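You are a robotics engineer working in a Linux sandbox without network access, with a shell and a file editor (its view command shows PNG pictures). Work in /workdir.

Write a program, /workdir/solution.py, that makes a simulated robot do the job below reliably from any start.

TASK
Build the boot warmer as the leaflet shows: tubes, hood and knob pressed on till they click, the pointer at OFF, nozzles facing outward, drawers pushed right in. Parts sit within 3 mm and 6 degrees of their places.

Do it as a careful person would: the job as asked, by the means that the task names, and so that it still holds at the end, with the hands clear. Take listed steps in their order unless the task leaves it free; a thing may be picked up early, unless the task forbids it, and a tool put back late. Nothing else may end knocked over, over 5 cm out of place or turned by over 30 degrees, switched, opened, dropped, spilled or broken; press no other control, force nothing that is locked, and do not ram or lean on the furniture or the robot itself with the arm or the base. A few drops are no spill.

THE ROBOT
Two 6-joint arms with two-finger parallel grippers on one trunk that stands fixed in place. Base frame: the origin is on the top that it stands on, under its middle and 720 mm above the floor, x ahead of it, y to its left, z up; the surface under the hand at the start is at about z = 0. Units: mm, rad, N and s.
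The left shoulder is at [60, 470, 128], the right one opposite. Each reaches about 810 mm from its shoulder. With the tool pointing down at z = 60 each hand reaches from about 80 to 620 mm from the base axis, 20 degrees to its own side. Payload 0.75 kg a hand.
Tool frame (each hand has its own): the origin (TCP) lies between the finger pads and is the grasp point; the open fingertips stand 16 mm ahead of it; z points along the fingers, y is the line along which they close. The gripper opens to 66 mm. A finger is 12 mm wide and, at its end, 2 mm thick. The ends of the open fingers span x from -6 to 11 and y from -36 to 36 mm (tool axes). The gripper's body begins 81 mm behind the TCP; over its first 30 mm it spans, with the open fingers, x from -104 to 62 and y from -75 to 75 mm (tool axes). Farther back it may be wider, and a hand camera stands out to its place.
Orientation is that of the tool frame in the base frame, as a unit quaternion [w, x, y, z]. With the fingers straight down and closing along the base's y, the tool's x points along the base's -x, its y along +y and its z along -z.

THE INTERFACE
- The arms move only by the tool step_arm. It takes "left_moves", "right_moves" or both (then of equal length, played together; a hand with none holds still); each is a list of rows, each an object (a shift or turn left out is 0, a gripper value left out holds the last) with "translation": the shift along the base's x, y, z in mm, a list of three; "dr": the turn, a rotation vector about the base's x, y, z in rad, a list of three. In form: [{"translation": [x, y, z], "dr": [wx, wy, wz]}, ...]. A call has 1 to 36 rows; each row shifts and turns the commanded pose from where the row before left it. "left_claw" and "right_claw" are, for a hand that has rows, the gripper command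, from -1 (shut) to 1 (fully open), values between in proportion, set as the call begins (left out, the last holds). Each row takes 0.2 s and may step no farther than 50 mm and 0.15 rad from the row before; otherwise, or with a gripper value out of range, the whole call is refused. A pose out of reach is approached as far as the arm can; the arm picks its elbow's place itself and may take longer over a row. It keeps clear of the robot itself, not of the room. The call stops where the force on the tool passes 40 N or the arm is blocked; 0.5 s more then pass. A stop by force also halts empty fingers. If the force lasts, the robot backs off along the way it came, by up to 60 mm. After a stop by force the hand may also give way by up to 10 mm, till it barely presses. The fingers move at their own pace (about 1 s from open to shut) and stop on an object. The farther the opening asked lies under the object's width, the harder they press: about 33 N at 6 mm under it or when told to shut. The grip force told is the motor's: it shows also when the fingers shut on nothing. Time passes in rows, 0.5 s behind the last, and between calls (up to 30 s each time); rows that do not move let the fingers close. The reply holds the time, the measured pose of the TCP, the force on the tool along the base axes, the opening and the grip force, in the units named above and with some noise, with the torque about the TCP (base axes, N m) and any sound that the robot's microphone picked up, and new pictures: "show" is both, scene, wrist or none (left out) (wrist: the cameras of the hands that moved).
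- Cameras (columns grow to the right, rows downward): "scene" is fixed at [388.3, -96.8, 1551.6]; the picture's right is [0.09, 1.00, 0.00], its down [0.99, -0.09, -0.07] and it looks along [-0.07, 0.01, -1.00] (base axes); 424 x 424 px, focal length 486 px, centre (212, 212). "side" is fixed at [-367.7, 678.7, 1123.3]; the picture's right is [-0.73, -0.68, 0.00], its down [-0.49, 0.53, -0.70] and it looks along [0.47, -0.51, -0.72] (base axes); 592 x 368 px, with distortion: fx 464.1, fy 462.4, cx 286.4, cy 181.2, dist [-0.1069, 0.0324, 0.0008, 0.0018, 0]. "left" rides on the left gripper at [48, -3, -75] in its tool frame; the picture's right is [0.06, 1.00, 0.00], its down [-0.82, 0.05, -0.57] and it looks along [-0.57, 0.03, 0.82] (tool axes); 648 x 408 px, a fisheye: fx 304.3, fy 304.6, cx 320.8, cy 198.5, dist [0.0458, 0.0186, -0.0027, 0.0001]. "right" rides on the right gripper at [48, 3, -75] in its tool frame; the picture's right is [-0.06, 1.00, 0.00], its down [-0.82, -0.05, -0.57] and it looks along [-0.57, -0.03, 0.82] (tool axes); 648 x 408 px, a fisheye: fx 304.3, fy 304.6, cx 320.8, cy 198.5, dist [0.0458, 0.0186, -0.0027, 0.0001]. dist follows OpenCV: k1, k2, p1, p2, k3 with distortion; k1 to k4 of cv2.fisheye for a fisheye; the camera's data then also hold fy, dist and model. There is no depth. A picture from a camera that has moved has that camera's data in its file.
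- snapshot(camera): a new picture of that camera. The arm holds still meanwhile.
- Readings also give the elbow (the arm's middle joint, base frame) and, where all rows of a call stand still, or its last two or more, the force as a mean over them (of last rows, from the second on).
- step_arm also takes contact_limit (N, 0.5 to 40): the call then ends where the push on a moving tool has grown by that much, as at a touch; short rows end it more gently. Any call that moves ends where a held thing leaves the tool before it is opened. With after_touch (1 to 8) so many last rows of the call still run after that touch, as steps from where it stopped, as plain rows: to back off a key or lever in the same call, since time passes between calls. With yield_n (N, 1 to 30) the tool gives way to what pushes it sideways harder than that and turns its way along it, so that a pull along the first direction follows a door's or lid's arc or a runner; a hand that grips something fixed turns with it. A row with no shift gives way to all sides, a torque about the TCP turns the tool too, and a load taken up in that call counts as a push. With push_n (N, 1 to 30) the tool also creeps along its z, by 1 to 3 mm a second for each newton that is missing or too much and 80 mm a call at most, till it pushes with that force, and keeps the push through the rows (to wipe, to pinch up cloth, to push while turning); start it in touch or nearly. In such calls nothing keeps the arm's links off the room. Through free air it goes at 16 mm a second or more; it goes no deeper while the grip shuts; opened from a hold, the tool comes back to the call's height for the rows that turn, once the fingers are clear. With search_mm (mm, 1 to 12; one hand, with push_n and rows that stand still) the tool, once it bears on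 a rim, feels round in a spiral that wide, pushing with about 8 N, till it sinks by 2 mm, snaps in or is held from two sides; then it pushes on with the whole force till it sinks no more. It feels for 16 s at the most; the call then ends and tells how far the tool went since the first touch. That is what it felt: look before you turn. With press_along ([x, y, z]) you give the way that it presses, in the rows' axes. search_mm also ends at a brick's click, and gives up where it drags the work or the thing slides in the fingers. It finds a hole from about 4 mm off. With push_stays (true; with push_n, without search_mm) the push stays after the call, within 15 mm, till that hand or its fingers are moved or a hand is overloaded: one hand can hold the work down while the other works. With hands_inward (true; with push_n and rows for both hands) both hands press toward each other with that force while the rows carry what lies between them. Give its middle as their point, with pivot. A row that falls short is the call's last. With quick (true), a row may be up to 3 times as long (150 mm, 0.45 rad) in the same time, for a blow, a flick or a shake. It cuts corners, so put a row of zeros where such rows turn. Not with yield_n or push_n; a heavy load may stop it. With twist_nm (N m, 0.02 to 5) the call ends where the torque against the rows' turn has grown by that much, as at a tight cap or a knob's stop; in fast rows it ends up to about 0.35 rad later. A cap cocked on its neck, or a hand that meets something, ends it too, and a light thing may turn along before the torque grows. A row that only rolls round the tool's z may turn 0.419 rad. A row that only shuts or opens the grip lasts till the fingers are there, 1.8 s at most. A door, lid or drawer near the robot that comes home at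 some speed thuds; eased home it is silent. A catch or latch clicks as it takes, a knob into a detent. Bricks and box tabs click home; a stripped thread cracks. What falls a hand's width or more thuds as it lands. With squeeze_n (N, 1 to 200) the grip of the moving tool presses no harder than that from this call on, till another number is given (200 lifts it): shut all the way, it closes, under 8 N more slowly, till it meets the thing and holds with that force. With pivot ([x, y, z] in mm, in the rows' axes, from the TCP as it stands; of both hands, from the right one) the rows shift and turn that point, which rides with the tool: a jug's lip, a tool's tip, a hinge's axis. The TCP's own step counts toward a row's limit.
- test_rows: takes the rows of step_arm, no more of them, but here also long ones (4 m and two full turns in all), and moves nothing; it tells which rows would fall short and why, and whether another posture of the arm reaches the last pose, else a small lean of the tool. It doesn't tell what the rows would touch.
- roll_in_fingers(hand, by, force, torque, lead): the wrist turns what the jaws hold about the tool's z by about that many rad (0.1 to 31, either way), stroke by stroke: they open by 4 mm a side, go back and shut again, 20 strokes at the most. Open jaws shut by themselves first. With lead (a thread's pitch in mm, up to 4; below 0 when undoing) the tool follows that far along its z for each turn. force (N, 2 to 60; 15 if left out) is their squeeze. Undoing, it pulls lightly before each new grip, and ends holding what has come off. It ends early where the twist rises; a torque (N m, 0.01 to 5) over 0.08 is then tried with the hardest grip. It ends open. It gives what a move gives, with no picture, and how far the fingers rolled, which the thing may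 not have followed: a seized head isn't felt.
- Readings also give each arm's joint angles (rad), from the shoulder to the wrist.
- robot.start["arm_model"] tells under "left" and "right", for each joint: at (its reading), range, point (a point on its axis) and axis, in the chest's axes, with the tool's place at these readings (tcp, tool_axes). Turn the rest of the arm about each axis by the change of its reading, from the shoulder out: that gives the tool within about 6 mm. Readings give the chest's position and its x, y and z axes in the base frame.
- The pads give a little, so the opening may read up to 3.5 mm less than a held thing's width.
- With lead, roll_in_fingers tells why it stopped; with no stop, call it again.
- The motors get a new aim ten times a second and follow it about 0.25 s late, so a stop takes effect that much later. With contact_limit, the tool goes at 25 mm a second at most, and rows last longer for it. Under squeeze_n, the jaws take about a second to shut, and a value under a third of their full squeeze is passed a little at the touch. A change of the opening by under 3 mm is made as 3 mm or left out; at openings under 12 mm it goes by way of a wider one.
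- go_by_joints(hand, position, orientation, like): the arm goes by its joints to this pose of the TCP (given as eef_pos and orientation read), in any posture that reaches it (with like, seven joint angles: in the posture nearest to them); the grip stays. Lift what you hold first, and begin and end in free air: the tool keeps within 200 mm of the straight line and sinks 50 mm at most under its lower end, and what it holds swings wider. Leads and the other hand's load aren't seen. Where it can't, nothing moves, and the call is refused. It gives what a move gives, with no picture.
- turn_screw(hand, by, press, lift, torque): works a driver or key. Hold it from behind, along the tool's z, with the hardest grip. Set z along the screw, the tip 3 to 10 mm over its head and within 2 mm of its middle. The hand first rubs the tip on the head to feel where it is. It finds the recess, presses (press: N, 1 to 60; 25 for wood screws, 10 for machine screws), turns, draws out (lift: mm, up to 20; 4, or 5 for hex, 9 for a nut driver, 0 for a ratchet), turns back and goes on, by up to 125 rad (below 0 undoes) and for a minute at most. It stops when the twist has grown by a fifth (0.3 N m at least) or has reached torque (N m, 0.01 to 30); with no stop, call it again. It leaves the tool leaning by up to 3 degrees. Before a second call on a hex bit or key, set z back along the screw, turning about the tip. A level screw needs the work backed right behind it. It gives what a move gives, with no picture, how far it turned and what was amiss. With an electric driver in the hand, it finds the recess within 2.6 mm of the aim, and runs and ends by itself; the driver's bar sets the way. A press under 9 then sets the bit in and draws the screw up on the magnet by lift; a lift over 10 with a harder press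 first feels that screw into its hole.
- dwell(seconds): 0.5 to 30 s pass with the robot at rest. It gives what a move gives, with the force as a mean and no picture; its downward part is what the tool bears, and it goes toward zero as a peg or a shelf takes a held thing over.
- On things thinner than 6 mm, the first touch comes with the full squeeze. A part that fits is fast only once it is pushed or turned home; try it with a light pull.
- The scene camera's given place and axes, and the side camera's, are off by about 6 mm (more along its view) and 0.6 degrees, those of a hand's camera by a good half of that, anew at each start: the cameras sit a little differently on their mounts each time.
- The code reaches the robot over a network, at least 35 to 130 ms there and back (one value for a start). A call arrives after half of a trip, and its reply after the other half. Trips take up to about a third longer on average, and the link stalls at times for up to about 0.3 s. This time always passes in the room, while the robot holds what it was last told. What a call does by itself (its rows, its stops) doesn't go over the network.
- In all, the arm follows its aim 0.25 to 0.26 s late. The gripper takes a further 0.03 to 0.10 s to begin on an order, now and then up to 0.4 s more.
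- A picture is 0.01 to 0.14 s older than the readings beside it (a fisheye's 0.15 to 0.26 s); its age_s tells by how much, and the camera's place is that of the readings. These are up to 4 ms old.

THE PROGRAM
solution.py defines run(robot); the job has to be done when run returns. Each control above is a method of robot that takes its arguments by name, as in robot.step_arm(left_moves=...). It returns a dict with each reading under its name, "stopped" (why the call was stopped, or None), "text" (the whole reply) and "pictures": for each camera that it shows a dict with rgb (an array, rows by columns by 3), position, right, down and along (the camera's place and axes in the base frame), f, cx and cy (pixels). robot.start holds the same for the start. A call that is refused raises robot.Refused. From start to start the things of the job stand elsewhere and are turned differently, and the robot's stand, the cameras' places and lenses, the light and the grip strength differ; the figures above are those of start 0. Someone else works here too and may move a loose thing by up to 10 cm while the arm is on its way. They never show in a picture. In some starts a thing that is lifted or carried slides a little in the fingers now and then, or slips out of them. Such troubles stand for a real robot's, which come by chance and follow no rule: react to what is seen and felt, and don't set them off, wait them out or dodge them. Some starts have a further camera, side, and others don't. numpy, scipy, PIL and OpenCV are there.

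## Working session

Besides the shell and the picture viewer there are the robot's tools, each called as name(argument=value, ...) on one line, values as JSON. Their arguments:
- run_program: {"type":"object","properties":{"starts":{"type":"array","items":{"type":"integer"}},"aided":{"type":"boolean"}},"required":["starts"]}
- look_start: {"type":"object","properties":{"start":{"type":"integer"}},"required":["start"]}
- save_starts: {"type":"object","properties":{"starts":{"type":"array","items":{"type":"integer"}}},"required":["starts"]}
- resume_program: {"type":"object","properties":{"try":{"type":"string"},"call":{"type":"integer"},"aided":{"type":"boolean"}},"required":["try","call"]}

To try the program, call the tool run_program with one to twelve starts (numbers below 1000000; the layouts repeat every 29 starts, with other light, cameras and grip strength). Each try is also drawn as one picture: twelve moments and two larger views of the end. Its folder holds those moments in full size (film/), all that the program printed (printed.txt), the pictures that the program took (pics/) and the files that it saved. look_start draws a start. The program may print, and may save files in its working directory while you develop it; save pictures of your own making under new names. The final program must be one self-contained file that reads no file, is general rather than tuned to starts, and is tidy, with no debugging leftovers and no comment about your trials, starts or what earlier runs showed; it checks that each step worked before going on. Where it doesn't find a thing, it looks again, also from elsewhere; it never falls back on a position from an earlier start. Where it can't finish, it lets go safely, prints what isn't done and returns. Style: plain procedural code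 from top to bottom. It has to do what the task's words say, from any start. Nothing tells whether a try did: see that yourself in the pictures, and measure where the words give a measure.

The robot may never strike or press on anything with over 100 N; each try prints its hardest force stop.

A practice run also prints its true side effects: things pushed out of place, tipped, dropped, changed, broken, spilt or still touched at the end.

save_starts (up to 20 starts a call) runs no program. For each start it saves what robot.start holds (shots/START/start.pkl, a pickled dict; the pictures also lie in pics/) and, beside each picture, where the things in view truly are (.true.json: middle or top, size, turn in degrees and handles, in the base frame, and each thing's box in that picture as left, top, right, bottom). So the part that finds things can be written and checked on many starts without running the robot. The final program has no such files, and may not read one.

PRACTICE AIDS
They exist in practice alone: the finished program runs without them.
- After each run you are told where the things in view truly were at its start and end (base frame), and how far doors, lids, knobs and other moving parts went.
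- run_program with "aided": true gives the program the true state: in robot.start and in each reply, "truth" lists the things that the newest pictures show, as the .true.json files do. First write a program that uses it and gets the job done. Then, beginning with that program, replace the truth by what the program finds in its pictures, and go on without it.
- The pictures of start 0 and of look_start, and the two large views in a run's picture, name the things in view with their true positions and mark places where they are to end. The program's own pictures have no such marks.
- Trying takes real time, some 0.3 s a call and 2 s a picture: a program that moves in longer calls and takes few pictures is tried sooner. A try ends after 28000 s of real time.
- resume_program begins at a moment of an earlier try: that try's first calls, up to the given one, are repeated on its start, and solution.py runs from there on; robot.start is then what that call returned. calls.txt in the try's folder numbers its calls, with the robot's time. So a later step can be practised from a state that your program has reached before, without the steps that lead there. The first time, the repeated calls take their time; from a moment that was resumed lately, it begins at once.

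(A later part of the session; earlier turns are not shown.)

```bash
cd /workdir && cat src/70_plan.py; cat dev/e5.py dev/e7.py; cat tmp/pl1.py tmp/pl2.py tmp/d1.py dev/data.py; cat tmp/o1.txt; ps aux | grep python | head
```

```text
# ---------------------------------------------------------------- planning

LIFT, HOVER, CLEARING = 45 * Z, 22, 3.5


def berth(T, out, leaving=False, seat=None, holder=False):
    """A pose that a part leaves or reaches by the shift out: where it lies, a seat on the base, a holder or a flat place."""
    return Record(T=T, out=out, way=out + HOVER * unit(out) * (not leaving), leaving=leaving, seat=seat, holder=holder)


def in_the_way(part, place, cloud):
    """The loose parts that lie on a part as it leaves a berth, or too near its way as it arrives."""
    points = apply(place.T, part.kind.few) + np.multiply.outer([0, 0.15, 0.3, 0.5, 0.75, 1], place.way)[:, None]
    distances, numbers = nearest(cloud, points, 7)
    if place.leaving:
        numbers *= ((points - cloud.tree.data[numbers]) * cloud.normals[numbers]).sum(-1) < -0.8 * np.maximum(distances, 3.5)
    owners = cloud.owners[numbers[numbers > 0]]
    return {other for other in set(owners) if not other.seat and (owners == other).sum() > 3 * place.leaving}


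def stance(work, arm, part, place, cloud, pinned, wanted):
    """The ways of an arm to hold a part at a berth; their costs are too low until check_stance has seen them."""
    tools, blockers = place.T @ part.kind.alike[:, None] @ part.kind.grips, in_the_way(part, place, cloud)
    able = (tools[..., 2, 2] < 0.2) & wanted
    corners = apply(tools[able], BODY_CORNERS).astype(np.float32)
    clear = np.minimum(support_gap(work, corners), room_gap(work, corners)).min(1, initial=99) > 8
    able[able] = clear
    some, qs, plain = tools[able], np.zeros((5, *able.shape, 6)), np.full(able.shape, np.inf)
    reached = solve(arm, np.array([some, some @ pose(-30 * Z), some @ pose(-60 * Z), pose(place.way / 2) @ some, pose(place.way) @ some]))
    cost = strain(reached).max(0) + 0.3 * (1 + some[:, 2, 2]) + CLEARING * len(blockers)
    cost[np.abs(reached - reached[0]).max((0, 2)) > 0.8] = np.inf
    if not blockers.isdisjoint(pinned):
        cost += 3 * CLEARING if place.leaving else np.inf
    for hand, middle, tool in part.failures:
        if hand == arm.hand and norm(middle - apply(place.T, part.kind.middle)) < 25:
            cost += 2.5 * ramp(norm((some - tool)[:, :3, :3].reshape(-1, 9)), 1.0, 0.3)
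    qs[:, able], plain[able] = reached, cost
    cost = plain.copy()
    cost[able] += CLEARING * nearest(cloud, corners[clear], 5)[1].any(1) * (not blockers)
    return Record(arm=arm, place=place, tools=tools, qs=qs, plain=plain, cost=cost, blockers=blockers - set(pinned), checked={})


def check_stance(work, spot, turn, grip, width, cloud, pinned):
    """Finds how tight one way of holding is, which parts stand in its way, and the fingers' best opening for it."""
    def tightness(qs, opening):
        fixed, loose, owners = gaps(work, spot.arm, qs, opening, cloud)
        cost, blockers = 1.8 * ramp(fixed.min(), 7, -1) ** 3 if fixed.min() > 0 else np.inf, set(spot.blockers)
        cost += 2 * ramp(leaflet_gap(apply(spot.tools[turn, grip], hand_points(opening))).min(), 3, -14)
        for other in set(owners[loose < 9]) - blockers:
            room = np.where(owners == other, loose, 100)
            price = 1.5 * ramp(room.min(), 9, 1) ** 3 + 0.2 * (room < 2).sum(1).max()
            if room[:, len(FINGER_POINTS):].min() < 0 or (other.seat and room.min() < 1.3) or price > 8:
                price = np.inf
            if price > CLEARING and not other.seat and other not in pinned:
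                price = CLEARING
                blockers.add(other)
            cost += price
        return Record(cost=cost, blockers=blockers, opening=opening)

    qs = spot.qs[:, turn, grip]
    found = carrying = tightness(qs[[0, 3, 4]], width)
    if carrying.cost < np.inf:
        found = tightness(qs[:3], min(width + 22, 66))
        for more, price in ((14, 0.3), (9, 0.9)):
            if found.cost > price and width + more < 65:
                narrow = tightness(qs[:3], width + more)
                narrow.cost += price
                found = min(found, narrow, key=lambda found: found.cost)
        found.blockers |= carrying.blockers
    spot.cost[turn, grip] = spot.plain[turn, grip] + max(carrying.cost, found.cost)
    spot.checked[turn, grip] = found


def cheapest(work, options, clouds, pinned, limit):
    """The first leg of the cheapest option under the limit; an option is a price, a part and a pair of stances for each leg."""
    def best_grip(part, leg):
        total = part.kind.costs + leg[0].cost.min(0) + leg[1].cost.min(0)
        return total.argmin(), total.min()

    bounds = np.zeros(len(options))
    while options and bounds.min() < limit:
        chosen = bounds.argmin()
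        price, part, legs = options[chosen]
        picks = [best_grip(part, leg) for leg in legs]
        total = price + sum(cost for _, cost in picks)
        if total > bounds[chosen]:
            bounds[chosen] = total
            continue
        ways = [(spot, spot.cost[:, grip].argmin(), grip) for leg, (grip, _) in zip(legs, picks) for spot in leg]
        unchecked = [way for way in ways if way[1:] not in way[0].checked]
        if not unchecked:
            start, end = (Record(place=spot.place, turn=part.kind.alike[turn], tool=spot.tools[turn, grip], **vars(spot.checked[turn, grip]))
                          for spot, turn, grip in ways[:2])
            return Record(cost=total, part=part, arm=ways[0][0].arm, grip=ways[0][2], start=start, end=end)
        spot, turn, grip = unchecked[0]
        check_stance(work, spot, turn, grip, part.kind.widths[grip], clouds[part], pinned)
    return None


def holder_berths(work, kind):
    """Poses in which a part can stand in a free holder; a nozzle can also stand in a built tube."""
    places = np.vstack([TUBE_HOLDERS, NOZZLE_HOLDERS]) if kind is NOZZLE else TUBE_HOLDERS if kind in TUBES else []
    mouths = [work.board @ pose([*at, HOLDER_TOP]) for at in places]
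    if kind is NOZZLE and all(seat.part for seat in work.seats if seat.kind in TUBES):
        mouths += [work.base @ seat.T for seat in work.seats if seat.kind is NOZZLE]
    return [berth(mouth @ turn, SPIGOT * Z, holder=True) for mouth in mouths for turn in (SPINS[::2] if kind is NOZZLE else SPINS[:1])
            if all(norm(part.T[:3, 3] - mouth[:3, 3]) > 8 for part in work.parts)]


def flat_berths(work, part, cloud, keep_free):
    """Poses in which a part can rest, turned any way, at a few roomy places on the board or the table."""
    reach = np.ptp(part.kind.hull, axis=0).max() / 2 + 3
    spots = grid(np.arange(-260, 101, 12), np.arange(-520, 521, 12), [25.0])
    fixture = apply(work.board, FIXTURE_POINTS[FIXTURE_POINTS[:, 2] > 15])
    room = cKDTree(np.vstack([fixture, cloud.tree.data[::5], keep_free])[:, :2]).query(spots[:, :2])[0]
    room = np.minimum(room, room_gap(work, spots) - 20) - reach
    over_edge = (np.abs(apply(invert(work.board), spots)[:, :2]) - [145, 420]).max(1)
    found = []
    for arm in work.arms.values():
        score = np.minimum(room, 45) - 0.15 * np.abs(norm(spots[:, :2] - arm.stand[:2, 3]) - 350) - 0.03 * norm(spots - part.T[:3, 3])
        score[(room < 6) | (np.abs(over_edge) < reach)] = -np.inf
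        for _ in range(2):
            best = score.argmax()
            if score[best] > -np.inf:
                at = pose([*spots[best, :2], BOARD_TOP * (over_edge[best] < 0)])
                found += [berth(at @ turn @ resting(part.kind, up), 0.1 * Z) for up in part.kind.stands for turn in SPINS[::2]]
            score[norm(spots - spots[best]) < 120] = -np.inf
    return found


def choose(work, parts, seats, pinned=(), needed=()):
    """The next leg on the cheapest way of one of the parts to one of the seats.

    If other parts stand in that way, it is the leg that clears one of them away; pinned parts have to stay.
    A part that is being cleared away goes to a holder or a flat place, away from the needed points.
    """
    def stances(part, places, partners=None):
        made = []
        for arm in work.arms.values():
            wanted = np.any([spot.cost.min(0) < np.inf for spot in partners if spot.arm is arm], 0) if partners else True
            made += [stance(work, arm, part, place, clouds[part], pinned, wanted) for place in places
                     if np.any(wanted) and norm(place.T[:2, 3] - arm.stand[:2, 3]) < 720]
        return [spot for spot in made if spot.cost.min() < np.inf]

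    def legs(starts, ends):
        return [(a, b) for a in starts for b in ends if a.arm is b.arm]

    lanes = [apply(work.base @ pose(share * seat.out) @ seat.T, DRAWER.few) for seat in work.seats for share in (0.5, 1.3, 2)
             if seat.kind is DRAWER and not seat.part and parts[0].kind is not DRAWER]
    keep_free = cKDTree(np.vstack([np.zeros(3), *needed, *lanes]))
    clouds = {part: part_cloud(work, [part]) for part in parts}
    starts = {part: stances(part, [berth(part.T, LIFT, leaving=True)]) for part in parts}
    goals = [berth(work.base @ seat.T, work.base[:3, :3] @ seat.out, seat=seat) for seat in seats]
    ends = {part: stances(part, [goal for goal in goals if goal.seat.kind is part.kind]) for part in parts}
    options = [(leg[1].place.seat.price, part, [leg]) for part in parts for leg in legs(starts[part], ends[part]) if not needed]
    best = cheapest(work, options, clouds, pinned, 30)
    for price, flat in ((2.0, False), (4.0 if parts[0].kind in (NOZZLE, *TUBES) else 2.0, True)):
        if best and best.cost < price + 1.2:
            break
        options = []
        for part in [part for part in parts if starts[part]]:
            for place in flat_berths(work, part, clouds[part], keep_free.data) if flat else holder_berths(work, part.kind):
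                if keep_free.query(apply(place.T, part.kind.few))[0].min() > 12:
                    stops = stances(part, [place], starts[part] + ends[part])
                    for first in legs(starts[part], stops):
                        options.append((price + 9 + work.dice.random() - place.T[2, 2], part, [first]))
                        options += [(price + last[1].place.seat.price, part, [first, last]) for last in legs(stops, ends[part])]
        best = cheapest(work, options, clouds, pinned, best.cost if best else 30) or best
    if not best:
        raise NoWay(f"there is no way to move the {parts[0].kind.name}")
    blockers = best.start.blockers | best.end.blockers
    if not blockers:
        return best
    hand = np.vstack([hand_points(60)[::8], BODY_POINTS[::3], apply(invert(best.part.kind.grips[best.grip]), best.part.kind.few)])
    swept = [apply(pose(share * end.place.way) @ end.tool, hand) for end in (best.start, best.end) for share in (0, 1)]
    highest = max(blockers, key=lambda other: apply(other.T, other.kind.middle)[2])
    try:
        return choose(work, [highest], [seat for seat in work.seats if not seat.part], [*pinned, best.part], [*needed, *swept])
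    except NoWay:
        return choose(work, parts, seats, [*pinned, highest], needed)


import pickle,time
np.set_printoptions(precision=1,suppress=True,linewidth=200)
class Logged:
    def __init__(s,robot): s.robot=robot; s.start=robot.start; s.Refused=robot.Refused; s.log=[]; s.n=0
    def __getattr__(s,name):
        def f(**k):
            r=getattr(s.robot,name)(**k); s.n+=1; s.log.append((name,k,r))
            extra=[l for l in r['text'].split('\n') if not l.startswith(('left','right','time','chest','stop')) and l.strip()]
            if extra or r['stopped']: say('   #%d'%s.n,r['stopped'],extra)
            return r
        return f
OUT=[]
def say(*a): OUT.append(' '.join(map(str,a)))
def look(work,arm,reply):
    tool=tool_pose(arm); view=make_view(reply['pictures'][arm.hand],tool@arm.mount)
    view.covers=[(FINGERS[s],tool@pose(s*arm.opening/2*Y)) for s in(1,-1)]; view.tool=tool; return view
def setup(robot):
    CAL=pickle.load(open('/workdir/tmp/cal.pkl','rb')); K={'long':LONG_TUBE,'shor':SHORT_TUBE,'oran':NOZZLE,'blue':DRAWER,'grey':HOOD,'red ':KNOB,'whit':CARTRIDGE}
    work=Record(robot=Logged(robot),origin=np.array([-345,25,0.]),unseen_height=0,shots=[])
    work.arms={h:Record(hand=h,stand=CAL['24',h]['stand'],offsets=CAL['24',h]['off'],mount=CAL['24',h]['mount'],lead=np.zeros(6),held=None) for h in SIDE}
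    take_readings(work,robot.start)
    work.parts=[Record(kind=K[k],T=T,seen=True) for k,T,_ in pickle.load(open('/workdir/tmp/pf.pkl','rb'))]
    work.parts.append(Record(kind=NOZZLE,T=pose([78,295,27]),seen=True))
    return work
PARK=np.array([0,-.6,1.6,0,1.7,0])
def truth(work,r,part):
    c=apply(part.T,part.kind.middle)-work.origin
    ts=[t for t in r.get('truth',[]) if part.kind.name.split()[-1] in t['name'] and part.kind.name.split()[0] in t['name']]
    if ts:
        t=min(ts,key=lambda t:norm(t['centre']-c)); return np.array(t['centre'])+work.origin,t['yaw'],t.get('tilt')
def carry(work,part,goal,out,push,search,hand):
    kind=part.kind; arm=work.arms[hand]; t0=time.time()
    plan=cheapest(work,part,[(0,[(stance(arm,kind,part.T,45*Z),stance(arm,kind,goal,out+unit(out)*22))])])
    if plan is None: say('no plan',kind.name); return
    a,b=plan.ends; G=kind.grips[plan.grip]; say('==',kind.name,'call',work.robot.n,'cost %.2f'%plan.cost,'%.1fs'%(time.time()-t0),G[:3,3],G[:3,2]*10,a.opening,b.opening,b.tool[:3,2]*10)
    views=[look(work,arm,travel(work,arm,solve(arm,a.tool@pose(-60*Z)),a.opening,picture=True))]
    views.append(look(work,arm,glide(work,arm,a.tool@pose(-28*Z),picture=True)))
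    f=fit(kind.model,a.T,views,[.05]*3+[2]*3,pivot=pose(apply(a.T,kind.middle))); say('refit %.2f'%f.met,f.moved*[57,57,57,1,1,1]); part.T=f.T
    work.shots+=[(v,kind.name,f.T) for v in views[1:]]
    ok=settle(work,arm,f.T@G,within=(1.2,1.2,1.5)); say('settled',ok,work.robot.n,tool_pose(arm)[:3,3]-(f.T@G)[:3,3])
    r=step(work,arm,[{}]*6,0); say('shut',arm.opening,r[hand+'_grasp_force'],arm.force)
    part.in_hand=invert(tool_pose(arm))@part.T; arm.held=part
    def inhand(r):
        v=look(work,arm,r); f=fit(kind.model,v.tool@part.in_hand,[v],[.05,.12,.05,3,2,3],pivot=v.tool,reaches=(10,7,4,2.5,1.5)); part.in_hand=invert(v.tool)@f.T; part.T=f.T
        say('inhand %.2f'%f.met,f.moved*[57,57,57,1,1,1],'vs plan',untwist(part.in_hand@G)*[57,57,57,1,1,1],'open',arm.opening,'mid',apply(f.T,kind.middle),truth(work,r,part)); work.shots.append((v,kind.name,f.T)); return v
    inhand(glide(work,arm,pose(45*Z)@tool_pose(arm),picture=True))
    park(work,OTHER[hand])
    v=inhand(travel(work,arm,solve(arm,pose(b.spot.out)@b.T@invert(part.in_hand)),picture=True))
    f=fit(FIXTURE,np.eye(4),[v],[.003]*3+[1]*3,pivot=goal,covers=[(kind.model,part.T)]+[(p.kind.model,p.T) for p in work.parts if p is not part]); say('fixture %.2f'%f.met,f.moved*[57,57,57,1,1,1])
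    aim=f.T@b.T; u=unit(out); tip=apply(part.in_hand,kind.hull[np.argsort(apply(goal,kind.hull)@u)[:24]].mean(0)*(abs(u@goal[:3,:3])>.5))
    def rel(): return untwist(tool_pose(arm)@part.in_hand@invert(aim))[:3]*57,apply(tool_pose(arm),tip)-apply(aim@invert(part.in_hand),tip)
    n=work.robot.n; ok=settle(work,arm,pose(out+u*5)@aim@invert(part.in_hand),tip,.6+abs(u)*2.5); say('entry',ok,work.robot.n-n,*rel(),arm.force)
    D=norm(out); at=lambda d:pose(u*d)@aim@invert(part.in_hand)
    if kind is DRAWER:
        for d in (D+2,D-1,D-4,D-8,D-15,D-30,D-45,10,3,0,-2):
            r=glide(work,arm,at(d),pace=.15,picture=True); c=truth(work,r,part); B=[t['centre'] for t in r['truth'] if 'base' in t['name']]; say('in %.0f'%d,*rel(),arm.force,c,B)
    else:
        r=glide(work,arm,at(D-7),pace=.12); say('down',*rel(),arm.force)
        if rel()[1]@u>D-3:
            r=step(work,arm,[{}]*3,push_n=8,press_along=(-u).tolist(),search_mm=search); say('searched',*rel(),arm.force,'t',r['time'])
        for k in range(5):
            d0=rel()[1]@u; r=glide(work,arm,at(max(d0-7,-6)),pace=.15); say('down',*rel(),arm.force)
            if d0-rel()[1]@u<2: break
        for F in (12,25):
            r=step(work,arm,[{}]*8,push_n=F,press_along=(-u).tolist(),show='wrist'); say('pushed',F,*rel(),arm.force,'t',r['time'],truth(work,r,part))
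        inhand(r)
    part.T=tool_pose(arm)@part.in_hand
    step(work,arm,[{}]*4,b.opening); arm.held=None; say('opened',*rel(),arm.force)
    r=glide(work,arm,tool_pose(arm)@pose(-60*Z),picture=True); v=look(work,arm,r); f=fit(kind.model,part.T,[v],[.05]*3+[3]*3,pivot=pose(apply(part.T,kind.middle))); part.T=f.T
    say([(t['centre'],t['yaw']) for t in r['truth'] if t['size'][0]>200],'left at %.2f'%f.met,f.T[:3,3],'mid',apply(f.T,kind.middle),truth(work,r,part)); work.shots.append((v,kind.name,f.T))
def park(work,hand):
    arm=work.arms[hand]
    if abs(arm.q[:3]-PARK[:3]).max()>.1: travel(work,arm,np.r_[PARK[:5],arm.q[5]])
def run(robot):
    work=setup(robot)
    def P(kind,s,k=0): return [p for p in parts0 if p[0].kind is kind and p[1]*s>0][k][0]
    parts0=[(p,p.T[1,3]) for p in work.parts]
    try:
        park(work,'right')
        for args in JOBS(P):
            try: park(work,OTHER[args[-1]]); carry(work,*args)
            except Trouble as e: say('TROUBLE',e); step(work,work.arms[args[-1]],[{}]*4,66); work.arms[args[-1]].held=None
            open('out.txt','w').write('\n'.join(OUT))
    finally:
        open('out.txt','w').write('\n'.join(OUT)); pickle.dump((work.robot.log,[(v.colour.astype(np.float16),v.lens,v.camera,v.covers,n,T) for v,n,T in work.shots]),open('log.pkl','wb'))
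def JOBS(P):
    return [(P(CARTRIDGE,1),pose([41,0,60],Z*90*DEG),23*Z,10,4,'left'),
        (P(CARTRIDGE,-1),pose([3,0,60],Z*90*DEG),23*Z,10,4,'right'),
        (P(HOOD,1),pose([22,0,79],Z*90*DEG),26*Z,15,4,'left'),
        (P(KNOB,-1),pose([-46,0,79.5],Z*90*DEG),10*Z,15,4,'right'),
        (P(LONG_TUBE,-1),pose([43,-95,79]),16*Z,15,4,'right'),
        (P(SHORT_TUBE,-1),pose([-43,-95,79]),16*Z,15,4,'right'),
        (P(LONG_TUBE,1),pose([43,95,79]),16*Z,15,4,'left'),
        (P(NOZZLE,1,1),pose([43,95,219],Z*90*DEG),16*Z,10,4,'left'),
        (P(DRAWER,1),pose([0,108.65,17.2],Z*90*DEG),69.5*Y,15,4,'left')]
def run(robot):
    robot=Logged(robot); res={}
    try:
        work=set_up(robot)
        for arm in work.arms.values():
            views=calibrate(work,arm); res[arm.hand]=[(v.q,v.opening) for v in views]
            say(arm.hand,len(views),'t',robot.last['time'],arm.offsets*57,arm.stand[:3,3],untwist(invert(arm.given_stand)@arm.stand)*[57,57,57,1,1,1])
        park(work,arm); robot.snapshot(camera='scene')
        res['arms']=work.arms; res['mast']=work.mast
    except Exception: say(traceback.format_exc())
    pickle.dump((res,robot.log),open('log.pkl','wb'))
exec(open('/workdir/dev/data.py').read())
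KN={k.name:k for k,n in KINDS}
SH={'nozzle':'N','drawer':'D','knob':'K','long tube':'L','short tube':'S','hood':'H','cartridge':'C'}
def world(s):
    B=Bof(s); work=Record(arms={},parts=[],board=np.eye(4),base=np.eye(4),unseen_height=-100,dice=np.random.default_rng(0),mast=-B)
    for h in SIDE:
        a=work.arms[h]=Record(hand=h,offsets=np.zeros(6),stand=pose(-B)@shoulder_of(h),held=None,opening=66); a.q=rest_posture(a,0)
    P=[(KN[n],T) for n,T in pickle.load(open(f'/workdir/tmp/parts{s}.pkl','rb'))]
    tr=[t for f in glob.glob(f'/workdir/shots/{s%29}/pics/*.true.json') for t in json.load(open(f))['things'] if t['name'][:4] in BYNAME]
    for k,T in P:
        if k.paint in PALE and len([1 for kk,_ in P if kk is k])>dict(KINDS)[k] and not any(BYNAME[t['name'][:4]] is k and norm(t['centre']-B-apply(T,k.middle))<10 for t in tr): continue
        work.parts.append(Record(kind=k,T=T,seat=None,failures=[]))
    work.steps=leaflet_steps(); work.seats=[x for st in work.steps for x in st]
    return work
def lean(G): return np.degrees(np.arccos(-G[2,2]))
if __name__=='__main__':
  for s in map(int,sys.argv[1:]):
    work=world(s); line=[]; T0=time.time(); tp=0
    for seats in work.steps:
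        for k in range(12):
            free=[x for x in seats if not x.part]; parts=[p for p in work.parts if p.kind is seats[0].kind and not p.seat]
            if not free or not parts: break
            t0=time.time()
            try: leg=choose(work,parts,free)
            except NoWay as e: line.append('!!NOWAY %s %s'%(SH[parts[0].kind.name],[apply(p.T,p.kind.middle).astype(int) for p in parts])); break
            dt=time.time()-t0; tp+=dt; arm,part=leg.arm,leg.part; G=part.kind.grips[leg.grip]; o=work.arms[OTHER[arm.hand]]; o.q=rest_posture(o,0); bad=''
            q=solve(arm,leg.start.tool@pose(-60*Z))
            if route(work,arm,q,leg.start.opening) is None: bad+='!R1'
            arm.q=solve(arm,pose(LIFT)@leg.start.tool); q=solve(arm,pose(leg.end.place.way)@leg.end.tool)
            if route(work,arm,q,part.kind.widths[leg.grip],apply(invert(G),part.kind.few),[part]) is None: bad+='!R2'
            arm.q=solve(arm,leg.end.tool@pose(-60*Z)); pl=leg.end.place; part.T=pl.T@leg.end.turn
            if pl.seat: pl.seat.part,part.seat=part,pl.seat
            line.append('%s%s%s:%.1f/%.0f%s%s'%(SH[part.kind.name],arm.hand[0],'' if pl.seat else '>h' if pl.holder else '>f',leg.cost,lean(G),bad,'(%.0fs)'%dt if dt>5 else ''))
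    print(s,'%.0f/%.0fs'%(tp,time.time()-T0),' '.join(line),flush=True)
__name__='x'; exec(open('/workdir/tmp/pl1.py').read())
def full(work,arm,part,place):
    cloud=part_cloud(work,[part]); sp=stance(work,arm,part,place,cloud,(),True)
    for t,g in np.argwhere(sp.cost<np.inf): check_stance(work,sp,t,g,part.kind.widths[g],cloud,())
    return sp
def table(part,*sps):
    for g,G in enumerate(part.kind.grips):
        if any(sp.plain[:,g].min()<9 for sp in sps):
            H=invert(G); print(g,apply(G,[2.5,0,6]).round(),G[:3,2].round(2),'x',G[:3,0].round(1),'c%.1f'%part.kind.costs[g],*['| %.1f %.1f %s'%(sp.plain[:,g].min(),sp.cost[:,g].min(),sp.qs[0,sp.cost[:,g].argmin(),g].round(1)) for sp in sps])
def seated(work,upto):
    for st in work.steps[:upto]:
        for x in st:
            c=[p for p in work.parts if p.kind is x.kind and not p.seat]
            p=min(c,key=lambda p:norm(p.T[:3,3]-x.T[:3,3])); p.T=x.T; p.seat=x; x.part=p
def goal(x): return berth(x.T,x.out,seat=x)
def why(s,kind,at,upto,hand,n=14):
    work=world(s); p=min([p for p in work.parts if p.kind is kind],key=lambda p:norm(apply(p.T,kind.middle)-at)); work.parts.remove(p)
    seated(work,upto) if kind is NOZZLE else 0; work.parts.append(p); arm=work.arms[hand]; print(s,kind.name,'up',p.T[2,:3]); cloud=part_cloud(work,[p]); rows=[]
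    for t,A in enumerate(kind.alike):
      for g,G in enumerate(kind.grips):
        T=p.T@A@G
        if T[2,2]>-.5: continue
        q=solve(arm,np.array([T,T@pose(-30*Z),T@pose(-60*Z),pose(LIFT)@T])); f=apply(T,hand_points(kind.widths[g]+13)); b=apply(T,BODY_POINTS)
        fx,lo,ow=gaps(work,arm,q[:3],kind.widths[g]+13,cloud)
        v=[support_gap(work,f).min(),room_gap(work,f,16).min(),support_gap(work,b).min()-7,room_gap(work,b).min()-7,fx.min(),lo.min()]
        rows.append((-min(v[:5])+min(strain(q).max(),20),'%d %s lean %.0f tz%s ty%s strain %.1f fs/fr/bs/br/fix/loose %s q%s'%(g,apply(G,[2.5,0,6]).round(),lean(G),T[:3,2].round(1),T[:3,1].round(1),strain(q).max(),np.round(v,1),q[0].round(1))))
    for r in sorted(rows)[:n]: print('  ',r[1])
exec(open('dev/data.py').read())
SH={'nozzle':'N','drawer':'D','knob':'K','long tube':'L','short tube':'S','hood':'H','cartridge':'C'}
def err(kind,T,truth):
    c=apply(T,kind.middle); t=min([t for t in truth if t.kind is kind],key=lambda t:norm(t.at-c)); return norm(t.at-c),t
for s in map(int,sys.argv[1:]):
    work,V,truth=load(s); DEBUG=[]; t0=time.time()
    for h in SIDE:
        e=sorted([-60*SIDE[h],630*SIDE[h]]); spot_parts(work,[k for k,n in KINDS],V[h],[-340,e[0]],[230,e[1]])
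    acc=[id(p.T) for p in work.parts]; E=[err(p.kind,p.T,truth)[0] for p in work.parts]
    good=[p.met for p,e in zip(work.parts,E) if e<2.5]
    print(s,'%.0fs'%(time.time()-t0),'good',len(good),'min %.2f'%min(good),' '.join('%s%.0f/%.0f:%.0f%s%s'%(SH[k.name],f.met*100,f.score*100,err(k,f.T,truth)[0],apply(f.T,k.middle).astype(int),'' if id(f.T) in acc else '-') for k,f in DEBUG if id(f.T) in acc and (f.met<.5 or err(k,f.T,truth)[0]>=2.5)),
      'MISS',[(SH[t.kind.name],t.at) for t in truth if not any(p.kind is t.kind and norm(apply(p.T,p.kind.middle)-t.at)<12 for p in work.parts)],flush=True)
    pickle.dump([(p.kind.name,p.T) for p in work.parts],open(f'tmp/parts{s}.pkl','wb'))
exec(open('/workdir/dev/lib.py').read())
import json
BYNAME={'long':LONG_TUBE,'shor':SHORT_TUBE,'oran':NOZZLE,'blue':DRAWER,'grey':HOOD,'red ':KNOB,'whit':CARTRIDGE}
def Bof(s): s%=29; return np.array([345,25,0.] if s in(1,6,14,15,25) else [295,25,0.] if s in (4,17,21,27) else [345,-75,0.] if s in (11,18) else [345,-25,0.])
def runs():
    R={}
    for f in sorted(glob.glob('/workdir/runs/01[1-9]_start*/log.pkl')):
        d=os.path.dirname(f)
        if 'Traceback' not in open(d+'/out.txt').read(): R[int(d.split('start')[1])]=d
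    return dict(sorted(R.items()))
def load(s):
    d=runs()[s]; res,log=pickle.load(open(d+'/log.pkl','rb'))[:2]
    work=Record(arms=res['arms'],mast=res['mast'],parts=[],board=np.eye(4),base=np.eye(4),unseen_height=0,dice=np.random.default_rng(0)); V={}
    for h,arm in work.arms.items():
        V[h]=[]; files=sorted(glob.glob(f'{d}/pics/*_{h}.png'))[1:]
        for f,r in zip(files,[r for n,k,r in log if h in r['pictures']][:len(res[h])]):
            p=dict(r['pictures'][h],rgb=cv2.imread(f)[...,::-1]); arm.q=read_joints(r,h); arm.opening=r[h+'_opening']; V[h].append(look(arm,dict(pictures={h:p})))
        arm.q=rest_posture(arm,0)
    truth=[]
    for t in [t for f in glob.glob(f'/workdir/shots/{s%29}/pics/*.true.json') for t in json.load(open(f))['things']]+[t for n,k,r in log for t in r.get('truth',[])]:
        if t['name'][:4] in BYNAME and not any(norm(t['centre']-Bof(s)-u.at)<8 for u in truth): truth.append(Record(kind=BYNAME[t['name'][:4]],at=t['centre']-Bof(s),yaw=t['yaw'],tilt=t['tilt']))
    return work,V,truth
0 15/21s Dl:0.1/15 Dr:0.2/15 Cl:0.5/15 Cr>f:5.6/90 Cr:1.7/45 Hl:0.5/30 Kr:0.3/0 Lr:0.4/0 Nl>h:2.3/0 Ll:1.1/55 Sl:0.6/45 Sr:1.1/75 Nr:0.0/0 Nl:0.0/15 Nr:2.3/60 Nl>h:5.2/60 Nl:0.6/30
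1 10/16s Dl:0.1/15 Nr>f:7.0/90 Dr:0.2/15 Cr:0.5/15 Cl:0.7/15 Hl:0.1/15 Kr:1.3/30 Ll:0.4/0 Lr:0.7/55 Sl:0.7/55 Sr:1.0/55 Nl:0.0/0 Nr:0.0/15 Nl:2.6/75 Nr>h:6.9/75 Nl:2.7/75
2 12/17s Dr:0.0/15 Cl>f:2.5/0 Dl:0.2/15 Cr:0.4/15 Cl:2.6/30 Hl:0.5/30 Kr:0.3/0 Lr:1.3/75 Nl>h:2.5/8 Ll:1.8/75 Sl:0.5/45 Sr:0.8/55 Nr:0.0/0 Nl:0.1/15 Nr:1.4/66 Nl>f:13.9/144 Nr:3.2/93
3 8/11s Dl:0.1/15 Dr>f:6.4/0 Nr>h:2.9/47 Dr:0.2/15 Cr:0.6/15 Cl:1.2/30 Hl:0.5/30 Kr:0.4/0 Ll:0.4/15 Lr:1.1/65 Sr:0.1/0 Sl:1.4/75 Nr:0.0/0 Nl:0.0/15 Nl:1.5/29 Nr:5.2/75
4 12/21s Dr:0.1/15 Dl:0.2/15 Cr:0.5/15 Cl>f:7.6/105 Cl:1.4/45 Hl:0.2/0 Kr:0.8/0 Ll:0.4/0 Lr:1.6/90 Sr:0.1/0 Sl:1.4/75 Nl:1.3/45 Nl:1.9/82 Nr>h:4.3/60 Nr:0.8/51 Nr>f:10.6/122 Nl:3.3/90
5 11/16s Dl:0.1/15 Dr>f:6.6/0 Nr>h:6.3/62 Dr:0.2/15 Cr:0.5/15 Cl>f:3.3/15 Cl:1.2/30 Hl:0.5/30 Kr:0.3/0 Ll:0.4/15 Lr:2.3/65 Sr:0.9/55 Sl:2.9/90 Nr:0.0/0 Nl:0.0/15 Nr:0.6/15 Nl:1.5/29
6 15/20s Dl:0.7/15 Nr>h:5.5/60 Dr:0.2/15 Cl:0.4/15 Cr:1.2/30 Hl:0.2/15 Kr:0.4/15 Ll:0.9/65 Lr:1.3/55 Sl:0.6/45 Sr:1.1/65 Nr:0.1/15 Nr:3.2/75 Nl:5.2/86(5s) Nl>h:10.6/95 Nr>h:3.2/26 Nr:0.6/30
7 15/20s Dl:0.3/15 Cr>f:2.4/0 Dr:0.1/15 Cr:0.4/15 Cl:1.2/30 Hl:0.4/30 Lr>h:3.1/55(6s) Kr:0.2/0 Lr:0.4/0 Ll:1.6/65 Sl:0.7/55 Nr:0.0/0 Nl:0.4/7 Nl:3.6/60 Nr>f:10.0/90 Nr:2.9/79
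8 5/8s Dr:0.1/15 Dl:0.1/15 Cr:0.4/15 Cl:1.9/45 Hl:0.5/30 Kr:0.3/0 Ll:0.7/55 Lr:0.9/65 Sl:0.7/45 Sr:0.9/65 Nl:0.0/15 Nr:0.4/0 Nr:2.6/75 Nl:6.8/90
9 7/10s Dl:0.1/15 Dr:0.2/15 Cr:0.5/15 Cl:1.2/30 Hl:0.4/30 Kr:0.8/0 Ll:0.4/15 Lr:1.1/65 Sl:0.7/55 Sr:1.5/45 Nr:0.0/0 Nl:0.0/15 Nr:2.4/75 Nl>f:10.5/105 Nl:2.6/86
10 8/12s Dr:0.1/15 Cl>f:2.5/0 Dl:0.4/15 Cr:0.4/15 Cl:1.2/30 Hl:1.4/45 Kr:0.4/15 Lr:1.2/65 Ll:3.1/65 Sl:0.9/55 Sr:1.1/75 Nl:0.0/15 Nr:0.5/0 Nr:1.8/58 Nl>h:7.9/90 Nr:0.6/30
11 7/13s Dl:0.1/15 Dr:0.1/15 Cr:0.2/0 Cl>f:2.7/15 Cr:0.6/0 Hl>f:2.3/30 Hr:0.1/0 Kr:0.4/15 Lr:0.4/0 Ll:0.4/30 Sl:0.2/15 Sr:0.9/45 Nr:2.2/75 Nl:2.3/75 Nr:2.8/75 Nl:4.9/95
12 12/16s Dr:0.2/15 Nl>h:3.8/55 Dl:0.2/15 Cr:0.4/15 Cl:1.3/30 Hl:0.5/30 Kr>f:2.8/30 Kr:0.3/0 Ll:1.1/45 Nr>h:2.3/30 Lr:1.3/75 Sr:1.1/75 Sl:1.3/75 Nr:0.0/0 Nl:0.0/15 Nr:0.6/15 Nl>h:8.7/90 Nl:2.1/29
13 16/23s Dr>f:2.4/15 Dl:0.2/15 Cr>f:2.4/0 Dr:0.4/15 Cr:0.4/15 Cl:1.2/30 Hl:0.5/30 Kr:0.3/0 Ll:0.7/55 Lr:0.8/45 Sr:1.0/65 Sl:1.1/45 Nl:0.0/15 Nl:3.6/60 Nr>f:10.6/105 Nr:2.5/79 Nr>f:12.9/105 Nr:2.9/96
agent    10594  0.0  0.0   4320  2672 ?        S    15:29   0:00 grep python
```

View /workdir/start0/pics/000_side.png

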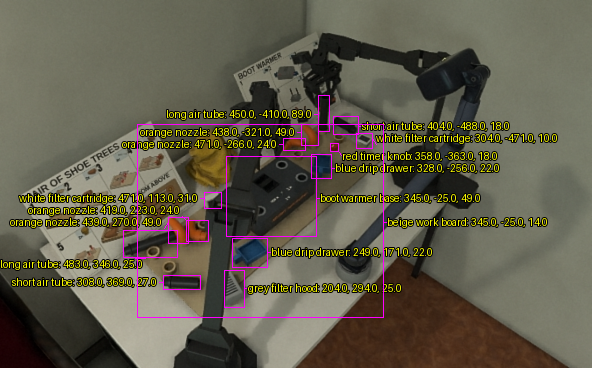

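```bash
cd /workdir && ls runs; ls runs/009*; cat runs/009*/out.txt | cut -c1-220 | head -150; cat tmp/o2.txt
```

```text
003_start5
004_start5
005_start24
005_start6
006_start24
007_start24
008_start24
009_start24
010_start24
011_start0
011_start1
011_start10
011_start11
011_start2
011_start3
011_start4
011_start5
011_start6
011_start7
011_start8
011_start9
012_start1
012_start12
012_start13
012_start14
012_start15
012_start16
012_start17
012_start18
012_start19
012_start4
012_start6
012_start7
013_start16
013_start18
013_start20
013_start21
013_start22
013_start23
013_start24
013_start25
013_start26
013_start27
013_start28
calls.txt
film
film.png
log.pkl
out.txt
pics
printed.txt
solution.py
== cartridge call 1 cost 0.82 0.2s [-5.2  0.  39.9] [ 5.   0.  -8.7] 42.0 42.0 [-0.  -5.  -8.7]
refit 0.96 [-0.5 -0.4  0.2 -0.5 -0.2  0. ]
settled True 6 [ 0.5  0.2 -0.5]
shut 18.7 32.7 [ 0.   0.3 -0.1]
inhand 0.62 [ 0.5 -0.2  0.2  0.5 -0.7 -0.1] vs plan [ 0.6 -0.4 -0.   0.4  0.1 -0.1] open 18.7 mid [ 33.  306.2  74.6] (array([ 33., 307.,  76.]), -74.0, 0)
inhand 0.73 [ 0.   0.9  0.1 -0.1 -0.   0.1] vs plan [ 0.6  0.5  0.1  0.3  0.1 -0. ] open 18.7 mid [ 43.5  -0.3 117.5] (array([ 44.,   0., 118.]), -90.0, 1)
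fixture 0.80 [-0.1 -0.1 -0.  -0.2  0.2 -0.5]
entry False 6 [-0.1  0.  -0.3] [-0.2 -0.6 28.5] [-2.3  2.  -0.7]
down [-0.2 -0.1 -0.2] [ 0.   0.2 15.2] [ 0.9 -1.7  1.6]
down [-0.2 -0.3  0.1] [0.1 0.1 6.3] [-0.2 -0.2  1.5]
down [-0.1  0.   0.1] [-0.1  0.3 -0.6] [ 0.6 -0.2  3.3]
down [-0.5  0.1  0.1] [ 0.2 -0.5 -1.1] [-0.1  2.9 11.6]
pushed 12 [-0.6  0.   0.1] [ 0.5 -0.6 -1.2] [ 0.5  1.6 12.1] t 31.0 (array([41., -1., 81.]), -90.0, 1)
pushed 25 [-1.5 -0.2  0.2] [ 0.8 -1.2 -1.4] [-6.8 12.7 25.7] t 33.3 (array([42., -1., 81.]), -90.0, 0)
inhand 0.76 [-0.2 -0.8  0.1  0.1  0.  -0.1] vs plan [ 0.5 -0.3  0.2  0.4  0.1 -0.1] open 18.7 mid [41.5 -1.1 80.1] (array([42., -1., 81.]), -90.0, 0)
   #22 stopped in row 1 (left hand): the force on the tool passed its limit at 40 N (the readings are from after the stop); the commanded pose is now the measured one []
opened [-0.9 -0.1 -0.2] [-3.4 -4.6 -1.5] [ 0.6 -0.5 -1. ]
[([346.0, -27.0, 49.0], -90.0), ([346.0, -27.0, 14.0], -90.0)] left at 0.96 [41.2 -2.4 58.1] mid [41.2 -2.  80.1] (array([42., -2., 81.]), -90.0, 0)
== cartridge call 24 cost 0.63 0.3s [ 0.   4.  41.1] [ 0.  -2.6 -9.7] 66.0 66.0 [ 2.6 -0.  -9.7]
refit 0.78 [-0.5 -0.   0.5  0.8 -1.3 -0.2]
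settled True 29 [-0.6 -0.2 -0.5]
shut 44.9 32.5 [-0.7 -0.4 -0.6]
inhand 0.73 [-0.6  1.4  0.3 -0.2  0.2 -0.4] vs plan [-0.4  1.3  0.1 -0.7  0.2 -0.1] open 44.9 mid [ -76.5 -311.2   75.1] (array([ -76., -311.,   76.]), -23.0, 0)
inhand 0.87 [ 0.1 -0.2  0.  -0.2 -0.1  0.1] vs plan [-0.3  1.1  0.1 -0.9  0.1 -0. ] open 44.9 mid [  5.7   1.6 118.9] (array([  6.,   2., 119.]), 90.0, 2)
fixture 0.76 [-0.1  0.   0.1 -1.9 -1.5 -0.5]
entry True 5 [ 0.4 -0.1  0.2] [ 0.3  0.3 29.8] [ 0.5  0.6 -0.3]
down [ 0.2 -0.3 -0.2] [-0.2 -0.7 18. ] [0.  1.6 2.5]
down [-0.3 -0.1 -0.1] [-0.2 -0.6 11.2] [1.9 2.4 2.2]
down [-0.1  0.1  0.1] [-0.1 -0.2  3.6] [1.9 1.2 1. ]
down [-0.3 -0.2  0.2] [ 0.3 -0.2 -1.3] [-0.4  1.1  9.9]
down [ 0.1 -0.4  0.3] [ 0.5  0.2 -1.2] [-0.8  0.  15.7]
pushed 12 [ 0.1 -0.4  0.3] [ 0.6  0.2 -1.2] [-1.4 -1.5 14.2] t 71.2 (array([ 5., -2., 81.]), 90.0, 0)
pushed 25 [ 0.9 -0.8 -0. ] [ 1.2  0.6 -1.7] [-4.7 -4.8 27.5] t 73.5 (array([ 5., -1., 81.]), 90.0, 0)
inhand 0.59 [-1.5  0.4 -0.5  0.4 -0.1 -0.6] vs plan [-1.8  1.5 -0.4 -0.5 -0.1 -0.6] open 44.9 mid [ 5.9 -1.7 80.6] (array([ 5., -1., 81.]), 90.0, 0)
opened [ 0.9 -2.1  1.6] [0.5 9.7 0.2] [ 2.6  6.3 21.2]
[([346.0, -27.0, 49.0], -90.0), ([346.0, -27.0, 14.0], -90.0)] left at 0.98 [ 4.9 -1.4 59.1] mid [ 5.  -1.2 81.1] (array([ 5., -1., 81.]), 90.0, 0)
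== hood call 47 cost 1.66 0.3s [ 0.  -5.2 23.9] [ 0.   5.  -8.7] 66.0 66.0 [ 5.  -0.  -8.7]
refit 0.83 [ 0.4 -1.  -0.3  1.3 -0.2 -1. ]
settled False 56 [-1.6 -1.6  3.2]
shut 56.9 32.7 [-1.1 -0.8  3.4]
inhand 0.84 [ 0.3 -0.3  0.4  0.3 -0.7 -0.4] vs plan [-0.1 -0.8  0.1  0.1  0.2  3.1] open 56.9 mid [-155.5  397.9   66.6] (array([-156.,  398.,   67.]), 173.0, 9)
inhand 0.83 [ 0.1  2.8 -0.  -0.7 -0.1  1.2] vs plan [-0.   2.   0.1 -0.4  0.1  4.3] open 56.9 mid [ 22.3  -2.2 131.7] (array([ 22.,  -2., 132.]), 90.0, 2)
fixture 0.88 [-0.1  0.  -0.  -2.1 -1.6 -0.3]
entry False 6 [-0.1  0.  -0. ] [-0.7 -0.2 32.5] [-1.3  3.1 -1.4]
down [ 0.1 -0.2  0.2] [-0.2  1.3 18.6] [ 0.9 -2.6  0.9]
down [-0.2  0.1 -0.3] [-1.6 -0.3 11.9] [ 1.4 -1.5  1.5]
down [0.1 0.  0.1] [-0.4  1.4  3.9] [-0.4 -1.   2. ]
down [-0.2 -0.6 -0.1] [ 0.2 -0.1  1. ] [-1.1 -0.5 12.6]
down [-0.2 -0.7 -0.2] [ 0.1 -0.2  1. ] [-2.1  1.7 15.5]
pushed 12 [-0.3 -0.7 -0.2] [ 0.2 -0.3  1. ] [-3.2  3.7 11.7] t 120.3 (array([24., -2., 96.]), 90.0, 0)
   #72 None ['heard: snap']
pushed 25 [-0.4 -1.4 -0.2] [-0.2  0.2 -0.1] [-7.4  5.9 26.4] t 122.6 (array([23., -2., 95.]), 90.0, 0)
inhand 0.86 [ 0.4 -1.2  0.1  0.3  0.  -0.3] vs plan [ 0.4  0.8  0.2 -0.2  0.1  4. ] open 56.9 mid [23.3 -1.9 94.4] (array([23., -2., 95.]), 90.0, 0)
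   #73 stopped in row 1 (left hand): the force on the tool passed its limit at 40 N (the readings are from after the stop); the commanded pose is now the measured one []
opened [ 0.4  0.7 -0.1] [ -0.3  -0.1 -12.3] [-1.1  1.8 -0.8]
[([346.0, -27.0, 49.0], -90.0), ([346.0, -27.0, 14.0], -90.0)] left at 0.93 [23.2 -2.1 78.7] mid [23.3 -2.1 94.3] (array([23., -2., 95.]), 90.0, 0)
== knob call 75 cost 1.99 1.1s [-3.   5.2 15. ] [ 3.5 -6.1 -7.1] 42.5 51.5 [ 6.1  3.5 -7.1]
refit 0.62 [ 0.1  1.8 -1.9  1.3 -0.8 -1.2]
settled False 83 [  3.3 -12.5  29.4]
shut 0.0 24.1 [ 1.2 -0.5  0.2]
inhand 0.27 [ 2.  -2.4  0.6  0.6 -1.6 -0.2] vs plan [ 1.5 -2.5  2.1 -4.7 -0.9 30.9] open 0.0 mid [-152.2 -371.9   57.6] (array([-153., -369.,   15.]), 29.0, 26)
inhand 0.01 [-0.1 -1.   0.  -0.3  0.1 -0. ] vs plan [ 1.4 -3.5  2.2 -5.5 -0.7 30.8] open 0.0 mid [-44.1   1.1 105.3] (array([-153., -369.,   15.]), 29.0, 26)
fixture 0.86 [-0.   0.1 -0.1 -1.7 -1.7 -0.1]
entry True 5 [-0.2  0.1  0. ] [-0.3 -0.3 15.1] [-0.6 -3.1 -0.7]
down [-0.1 -0.1 -0. ] [2.  1.1 5.2] [0.2 0.7 1.6]
down [ 0.3  0.  -0.6] [ 1.  -1.6 -2.8] [0.9 1.2 0.9]
down [-0.1 -0.4  0.3] [ 0.7  0.1 -5.1] [1.  0.7 1.1]
down [ 0.1 -0.   0.6] [-0.8  1.3 -6.3] [0.1 0.4 1.4]
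pushed 12 [ 1.1 -0.9  0.8] [  1.9   6.5 -26.9] [ 0.1  0.3 12.4] t 169.1 (array([-153., -369.,   15.]), 29.0, 26)
pushed 25 [ 3.4 -2.3  1.1] [  5.6  15.  -26.2] [-0.3 -0.3 24.5] t 171.3 (array([-153., -369.,   15.]), 29.0, 26)
inhand 0.06 [-0.8 -1.6 -0.2 -0.4  0.6  0.1] vs plan [ 0.6 -5.1  2.  -6.7  0.4 30.7] open 0.0 mid [-39.3  11.2  61.1] (array([-153., -369.,   15.]), 29.0, 26)
opened [ 2.7 -1.1  0.3] [  4.2  14.4 -27.4] [-0.5 -1.3 27. ]
[([347.0, -27.0, 49.0], -90.0), ([346.0, -27.0, 14.0], -90.0)] left at 0.05 [-37.9  13.   54.3] mid [-38.1  12.7  63.3] (array([-153., -369.,   15.]), 29.0, 26)
== long tube call 100 cost 1.17 1.8s [ 6.5  0.  50.3] [-9.1  0.  -4.2] 53.0 53.0 [ 2.3  8.8 -4.2]
refit 0.03 [-0.1 -1.1  0.8  0.6 -2.   0.1]
settled True 105 [ 0.4  0.1 -0.7]
shut 0.0 17.5 [-2.7  0.5 -0.3]
inhand 0.02 [-0.   2.7 -0.2 -0.2 -0.5 -0.4] vs plan [-0.2  3.2 -0.3  1.5  0.8 -1.2] open 0.0 mid [  70.4 -432.8   67. ] (array([  94., -601.,   18.]), 88.0, 91)
inhand 0.07 [ 0.1 -1.4 -0.2  0.9 -1.3  0.9] vs plan [-0.1  1.8 -0.4  2.4 -0.5 -0.3] open 0.0 mid [ 48.9 -95.5 176.4] (array([  94., -601.,   18.]), 88.0, 91)
fixture 0.57 [-0.  -0.2 -0.1  1.1 -1.   0. ]
entry False 6 [ 0.  -0.3  0.1] [-0.1  0.4 21.1] [-0.7 -0.3  1.4]
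down [0.  0.2 0.2] [-0.3  0.4  8.9] [0.8 1.  1.4]
down [ 0.   0.2 -0. ] [0.9 0.6 1.7] [0.5 0.9 1.9]
down [-0.1  0.2 -0.2] [ 0.3 -0.7 -7.3] [0.3 0.5 1.4]
down [ 0.1 -0.   0.4] [-1.3  0.2 -7.1] [ 1.9  1.8 -1.6]
pushed 12 [ 0.2 -0.6  0.3] [ -0.8  -0.  -40.9] [0.3 1.1 0.8] t 212.5 (array([  94., -601.,   18.]), 88.0, 91)
pushed 25 [ 3.  -2.1  0. ] [  4.1   5.6 -40.8] [-12.6 -14.1  27.4] t 214.8 (array([  94., -601.,   18.]), 88.0, 91)
inhand 0.02 [ 0.2  0.2  0.2  0.2 -0.2  0.3] vs plan [ 0.1  2.  -0.2  2.6 -0.8 -0. ] open 0.0 mid [ 45.  -94.1 100.2] (array([  94., -601.,   18.]), 88.0, 91)
   #121 stopped in row 1 (right hand): the force on the tool passed its limit at 40 N (the readings are from after the stop); the commanded pose is now the measured one []
opened [ 3.6 -2.1 -0.3] [  5.5   7.4 -40.2] [-1.3  0.5 -0.3]
[([349.0, -24.0, 49.0], -90.0), ([349.0, -24.0, 14.0], -90.0)] left at 0.06 [ 48.5 -87.9  39.7] mid [ 45.  -92.9 101.4] (array([  94., -601.,   18.]), 88.0, 91)
== short tube call 122 cost 0.64 0.4s [ 6.   0.  31.5] [-7.1  0.  -7.1] 53.0 53.0 [ 6.1 -3.5 -7.1]
   #123 stopped in row 31 (right hand): the arm was blocked (forearm on something outside); the commanded pose is now the measured one ['the right forearm leant on something, up to 34 N', 'hardest press of base, trunk or
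TROUBLE stopped on the way: stopped in row 31 (right hand): the arm was blocked (forearm on something outside); the commanded pose is now the measured one
   #124 None ['hardest press of base, trunk or arm so far: 34 N']
   #125 None ['hardest press of base, trunk or arm so far: 34 N']
== long tube call 125 cost 5.27 12.3s [ 4.4  0.  41.8] [-9.1  0.  -4.2] 44.0 53.0 [-4.5 -7.8 -4.2]
   #126 None ['hardest press of base, trunk or arm so far: 34 N']
   #127 None ['hardest press of base, trunk or arm so far: 34 N']
refit 0.42 [ 0.9 -1.8  0.9 -0.1  0.3 -1.1]
   #128 None ['hardest press of base, trunk or arm so far: 34 N']
   #129 None ['hardest press of base, trunk or arm so far: 34 N']
   #130 None ['hardest press of base, trunk or arm so far: 34 N']
   #131 None ['hardest press of base, trunk or arm so far: 34 N']
   #132 None ['hardest press of base, trunk or arm so far: 34 N']
   #133 None ['hardest press of base, trunk or arm so far: 34 N']
settled False 133 [-0.9 -0.5  0.2]
   #134 None ['hardest press of base, trunk or arm so far: 34 N']
shut 30.0 32.9 [-0.4  0.4 -0.4]
   #135 None ['hardest press of base, trunk or arm so far: 34 N']
inhand 0.46 [ 0.2 -1.9 -0.7  0.5  0.3 -2.9] vs plan [ 0.3 -2.1 -0.7  0.5  0.2 -1.9] open 30.0 mid [ -6.1 436.6  69.9] (array([ -5., 440.,  69.]), 145.0, 86)
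   #136 None ['hardest press of base, trunk or arm so far: 34 N']
inhand 0.49 [ 0.7 -1.   0.8 -0.1  0.1  0.5] vs plan [ 1.  -3.1  0.1  0.5  0.4 -1.3] open 30.0 mid [ 45.5  92.  170.9] (array([ 44.,  90., 168.]), -168.0, 2)
fixture 0.79 [-0.1 -0.1 -0.   2.2 -0.3 -0.5]
   #137 None ['hardest press of base, trunk or arm so far: 34 N']
   #138 None ['hardest press of base, trunk or arm so far: 34 N']
   #139 None ['hardest press of base, trunk or arm so far: 34 N']
   #140 None ['hardest press of base, trunk or arm so far: 34 N']
   #141 None ['hardest press of base, trunk or arm so far: 34 N']
   #142 None ['hardest press of base, trunk or arm so far: 34 N']
entry False 6 [0.4 0.2 0.2] [ 1.5  2.2 17.5] [ 1.4 -2.1  0.7]
   #143 None ['hardest press of base, trunk or arm so far: 34 N']
down [ 0.2 -0.4  0.3] [1.8 1.8 7.6] [ 0.3 -1.4  0.8]
   #144 None ['hardest press of base, trunk or arm so far: 34 N']
down [-0.4  0.1  0.5] [1.8 0.9 5. ] [-0.1  2.2  6.4]
   #145 None ['hardest press of base, trunk or arm so far: 34 N']
down [-0.7  0.1  0.5] [2.  0.8 4.9] [-0.7  4.8 12.7]
   #146 None ['hardest press of base, trunk or arm so far: 34 N']
pushed 12 [-0.7  0.2  0.5] [1.9 0.7 4.8] [ 0.2  4.  12.6] t 273.4 (array([ 46.,  95., 142.]), -168.0, 0)
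   #147 None ['heard: snap', 'hardest press of base, trunk or arm so far: 34 N']
pushed 25 [-1.7  0.5  0.7] [1.9 0.3 3.9] [-5.7 12.9 25.4] t 275.7 (array([ 47.,  95., 141.]), -167.0, 0)
inhand 0.48 [ 0.6  1.6 -0.3 -0.1 -0.1 -0.8] vs plan [ 1.6 -1.5 -0.3  0.4  0.3 -2.1] open 30.0 mid [ 47.8  97.5 144.6] (array([ 47.,  95., 141.]), -167.0, 0)
   #148 None ['hardest press of base, trunk or arm so far: 34 N']
opened [ 2.2 -0.2 -1.1] [ -3.1   1.9 -25. ] [ 0.2 -0.2  1.4]
   #149 None ['hardest press of base, trunk or arm so far: 34 N']
[([349.0, -25.0, 49.0], -90.0), ([349.0, -25.0, 14.0], -90.0)] left at 0.49 [47.6 96.8 82.2] mid [ 48.1  97.9 144.2] (array([ 47.,  95., 141.]), -167.0, 0)
== nozzle call 149 cost 1.87 0.8s [10.8  0.  41.4] [-5.   0.  -8.7] 49.5 49.5 [-0.  -5.  -8.7]
   #150 None ['hardest press of base, trunk or arm so far: 34 N']
   #151 None ['hardest press of base, trunk or arm so far: 34 N']
refit 0.30 [-1.2 -1.  -0.8  2.8  0.5 -1.4]
   #152 None ['hardest press of base, trunk or arm so far: 34 N']
   #153 None ['hardest press of base, trunk or arm so far: 34 N']
   #154 None ['hardest press of base, trunk or arm so far: 34 N']
   #155 None ['hardest press of base, trunk or arm so far: 34 N']
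settled True 155 [-0.2  0.3  0.5]
   #156 None ['hardest press of base, trunk or arm so far: 34 N']
shut 28.1 33.2 [-5.1  2.1  0.3]
   #157 None ['hardest press of base, trunk or arm so far: 34 N']
inhand 0.43 [ 0.2 -1.9  1.8  1.  -0.8 -1.8] vs plan [ 0.  -1.8  1.7  1.1 -0.6 -1.5] open 28.1 mid [ 97.  296.1  89.6] (array([ 96., 296.,  91.]), 0.0, 1)
   #158 None ['hardest press of base, trunk or arm so far: 34 N']
24 38s good 13 min 0.52 S50/51:65[ 11 463  21] H38/20:835[ 163 -372   32] MISS [('L', array([ -7., 440.,  23.]))]
25 42s good 14 min 0.61  MISS []
26 46s good 14 min 0.58  MISS []
Traceback (most recent call last):
  File "/workdir/tmp/d1.py", line 6, in <module>
    work,V,truth=load(s); DEBUG=[]; t0=time.time()
                 ~~~~^^^
  File "<string>", line 12, in load
KeyError: 27
```

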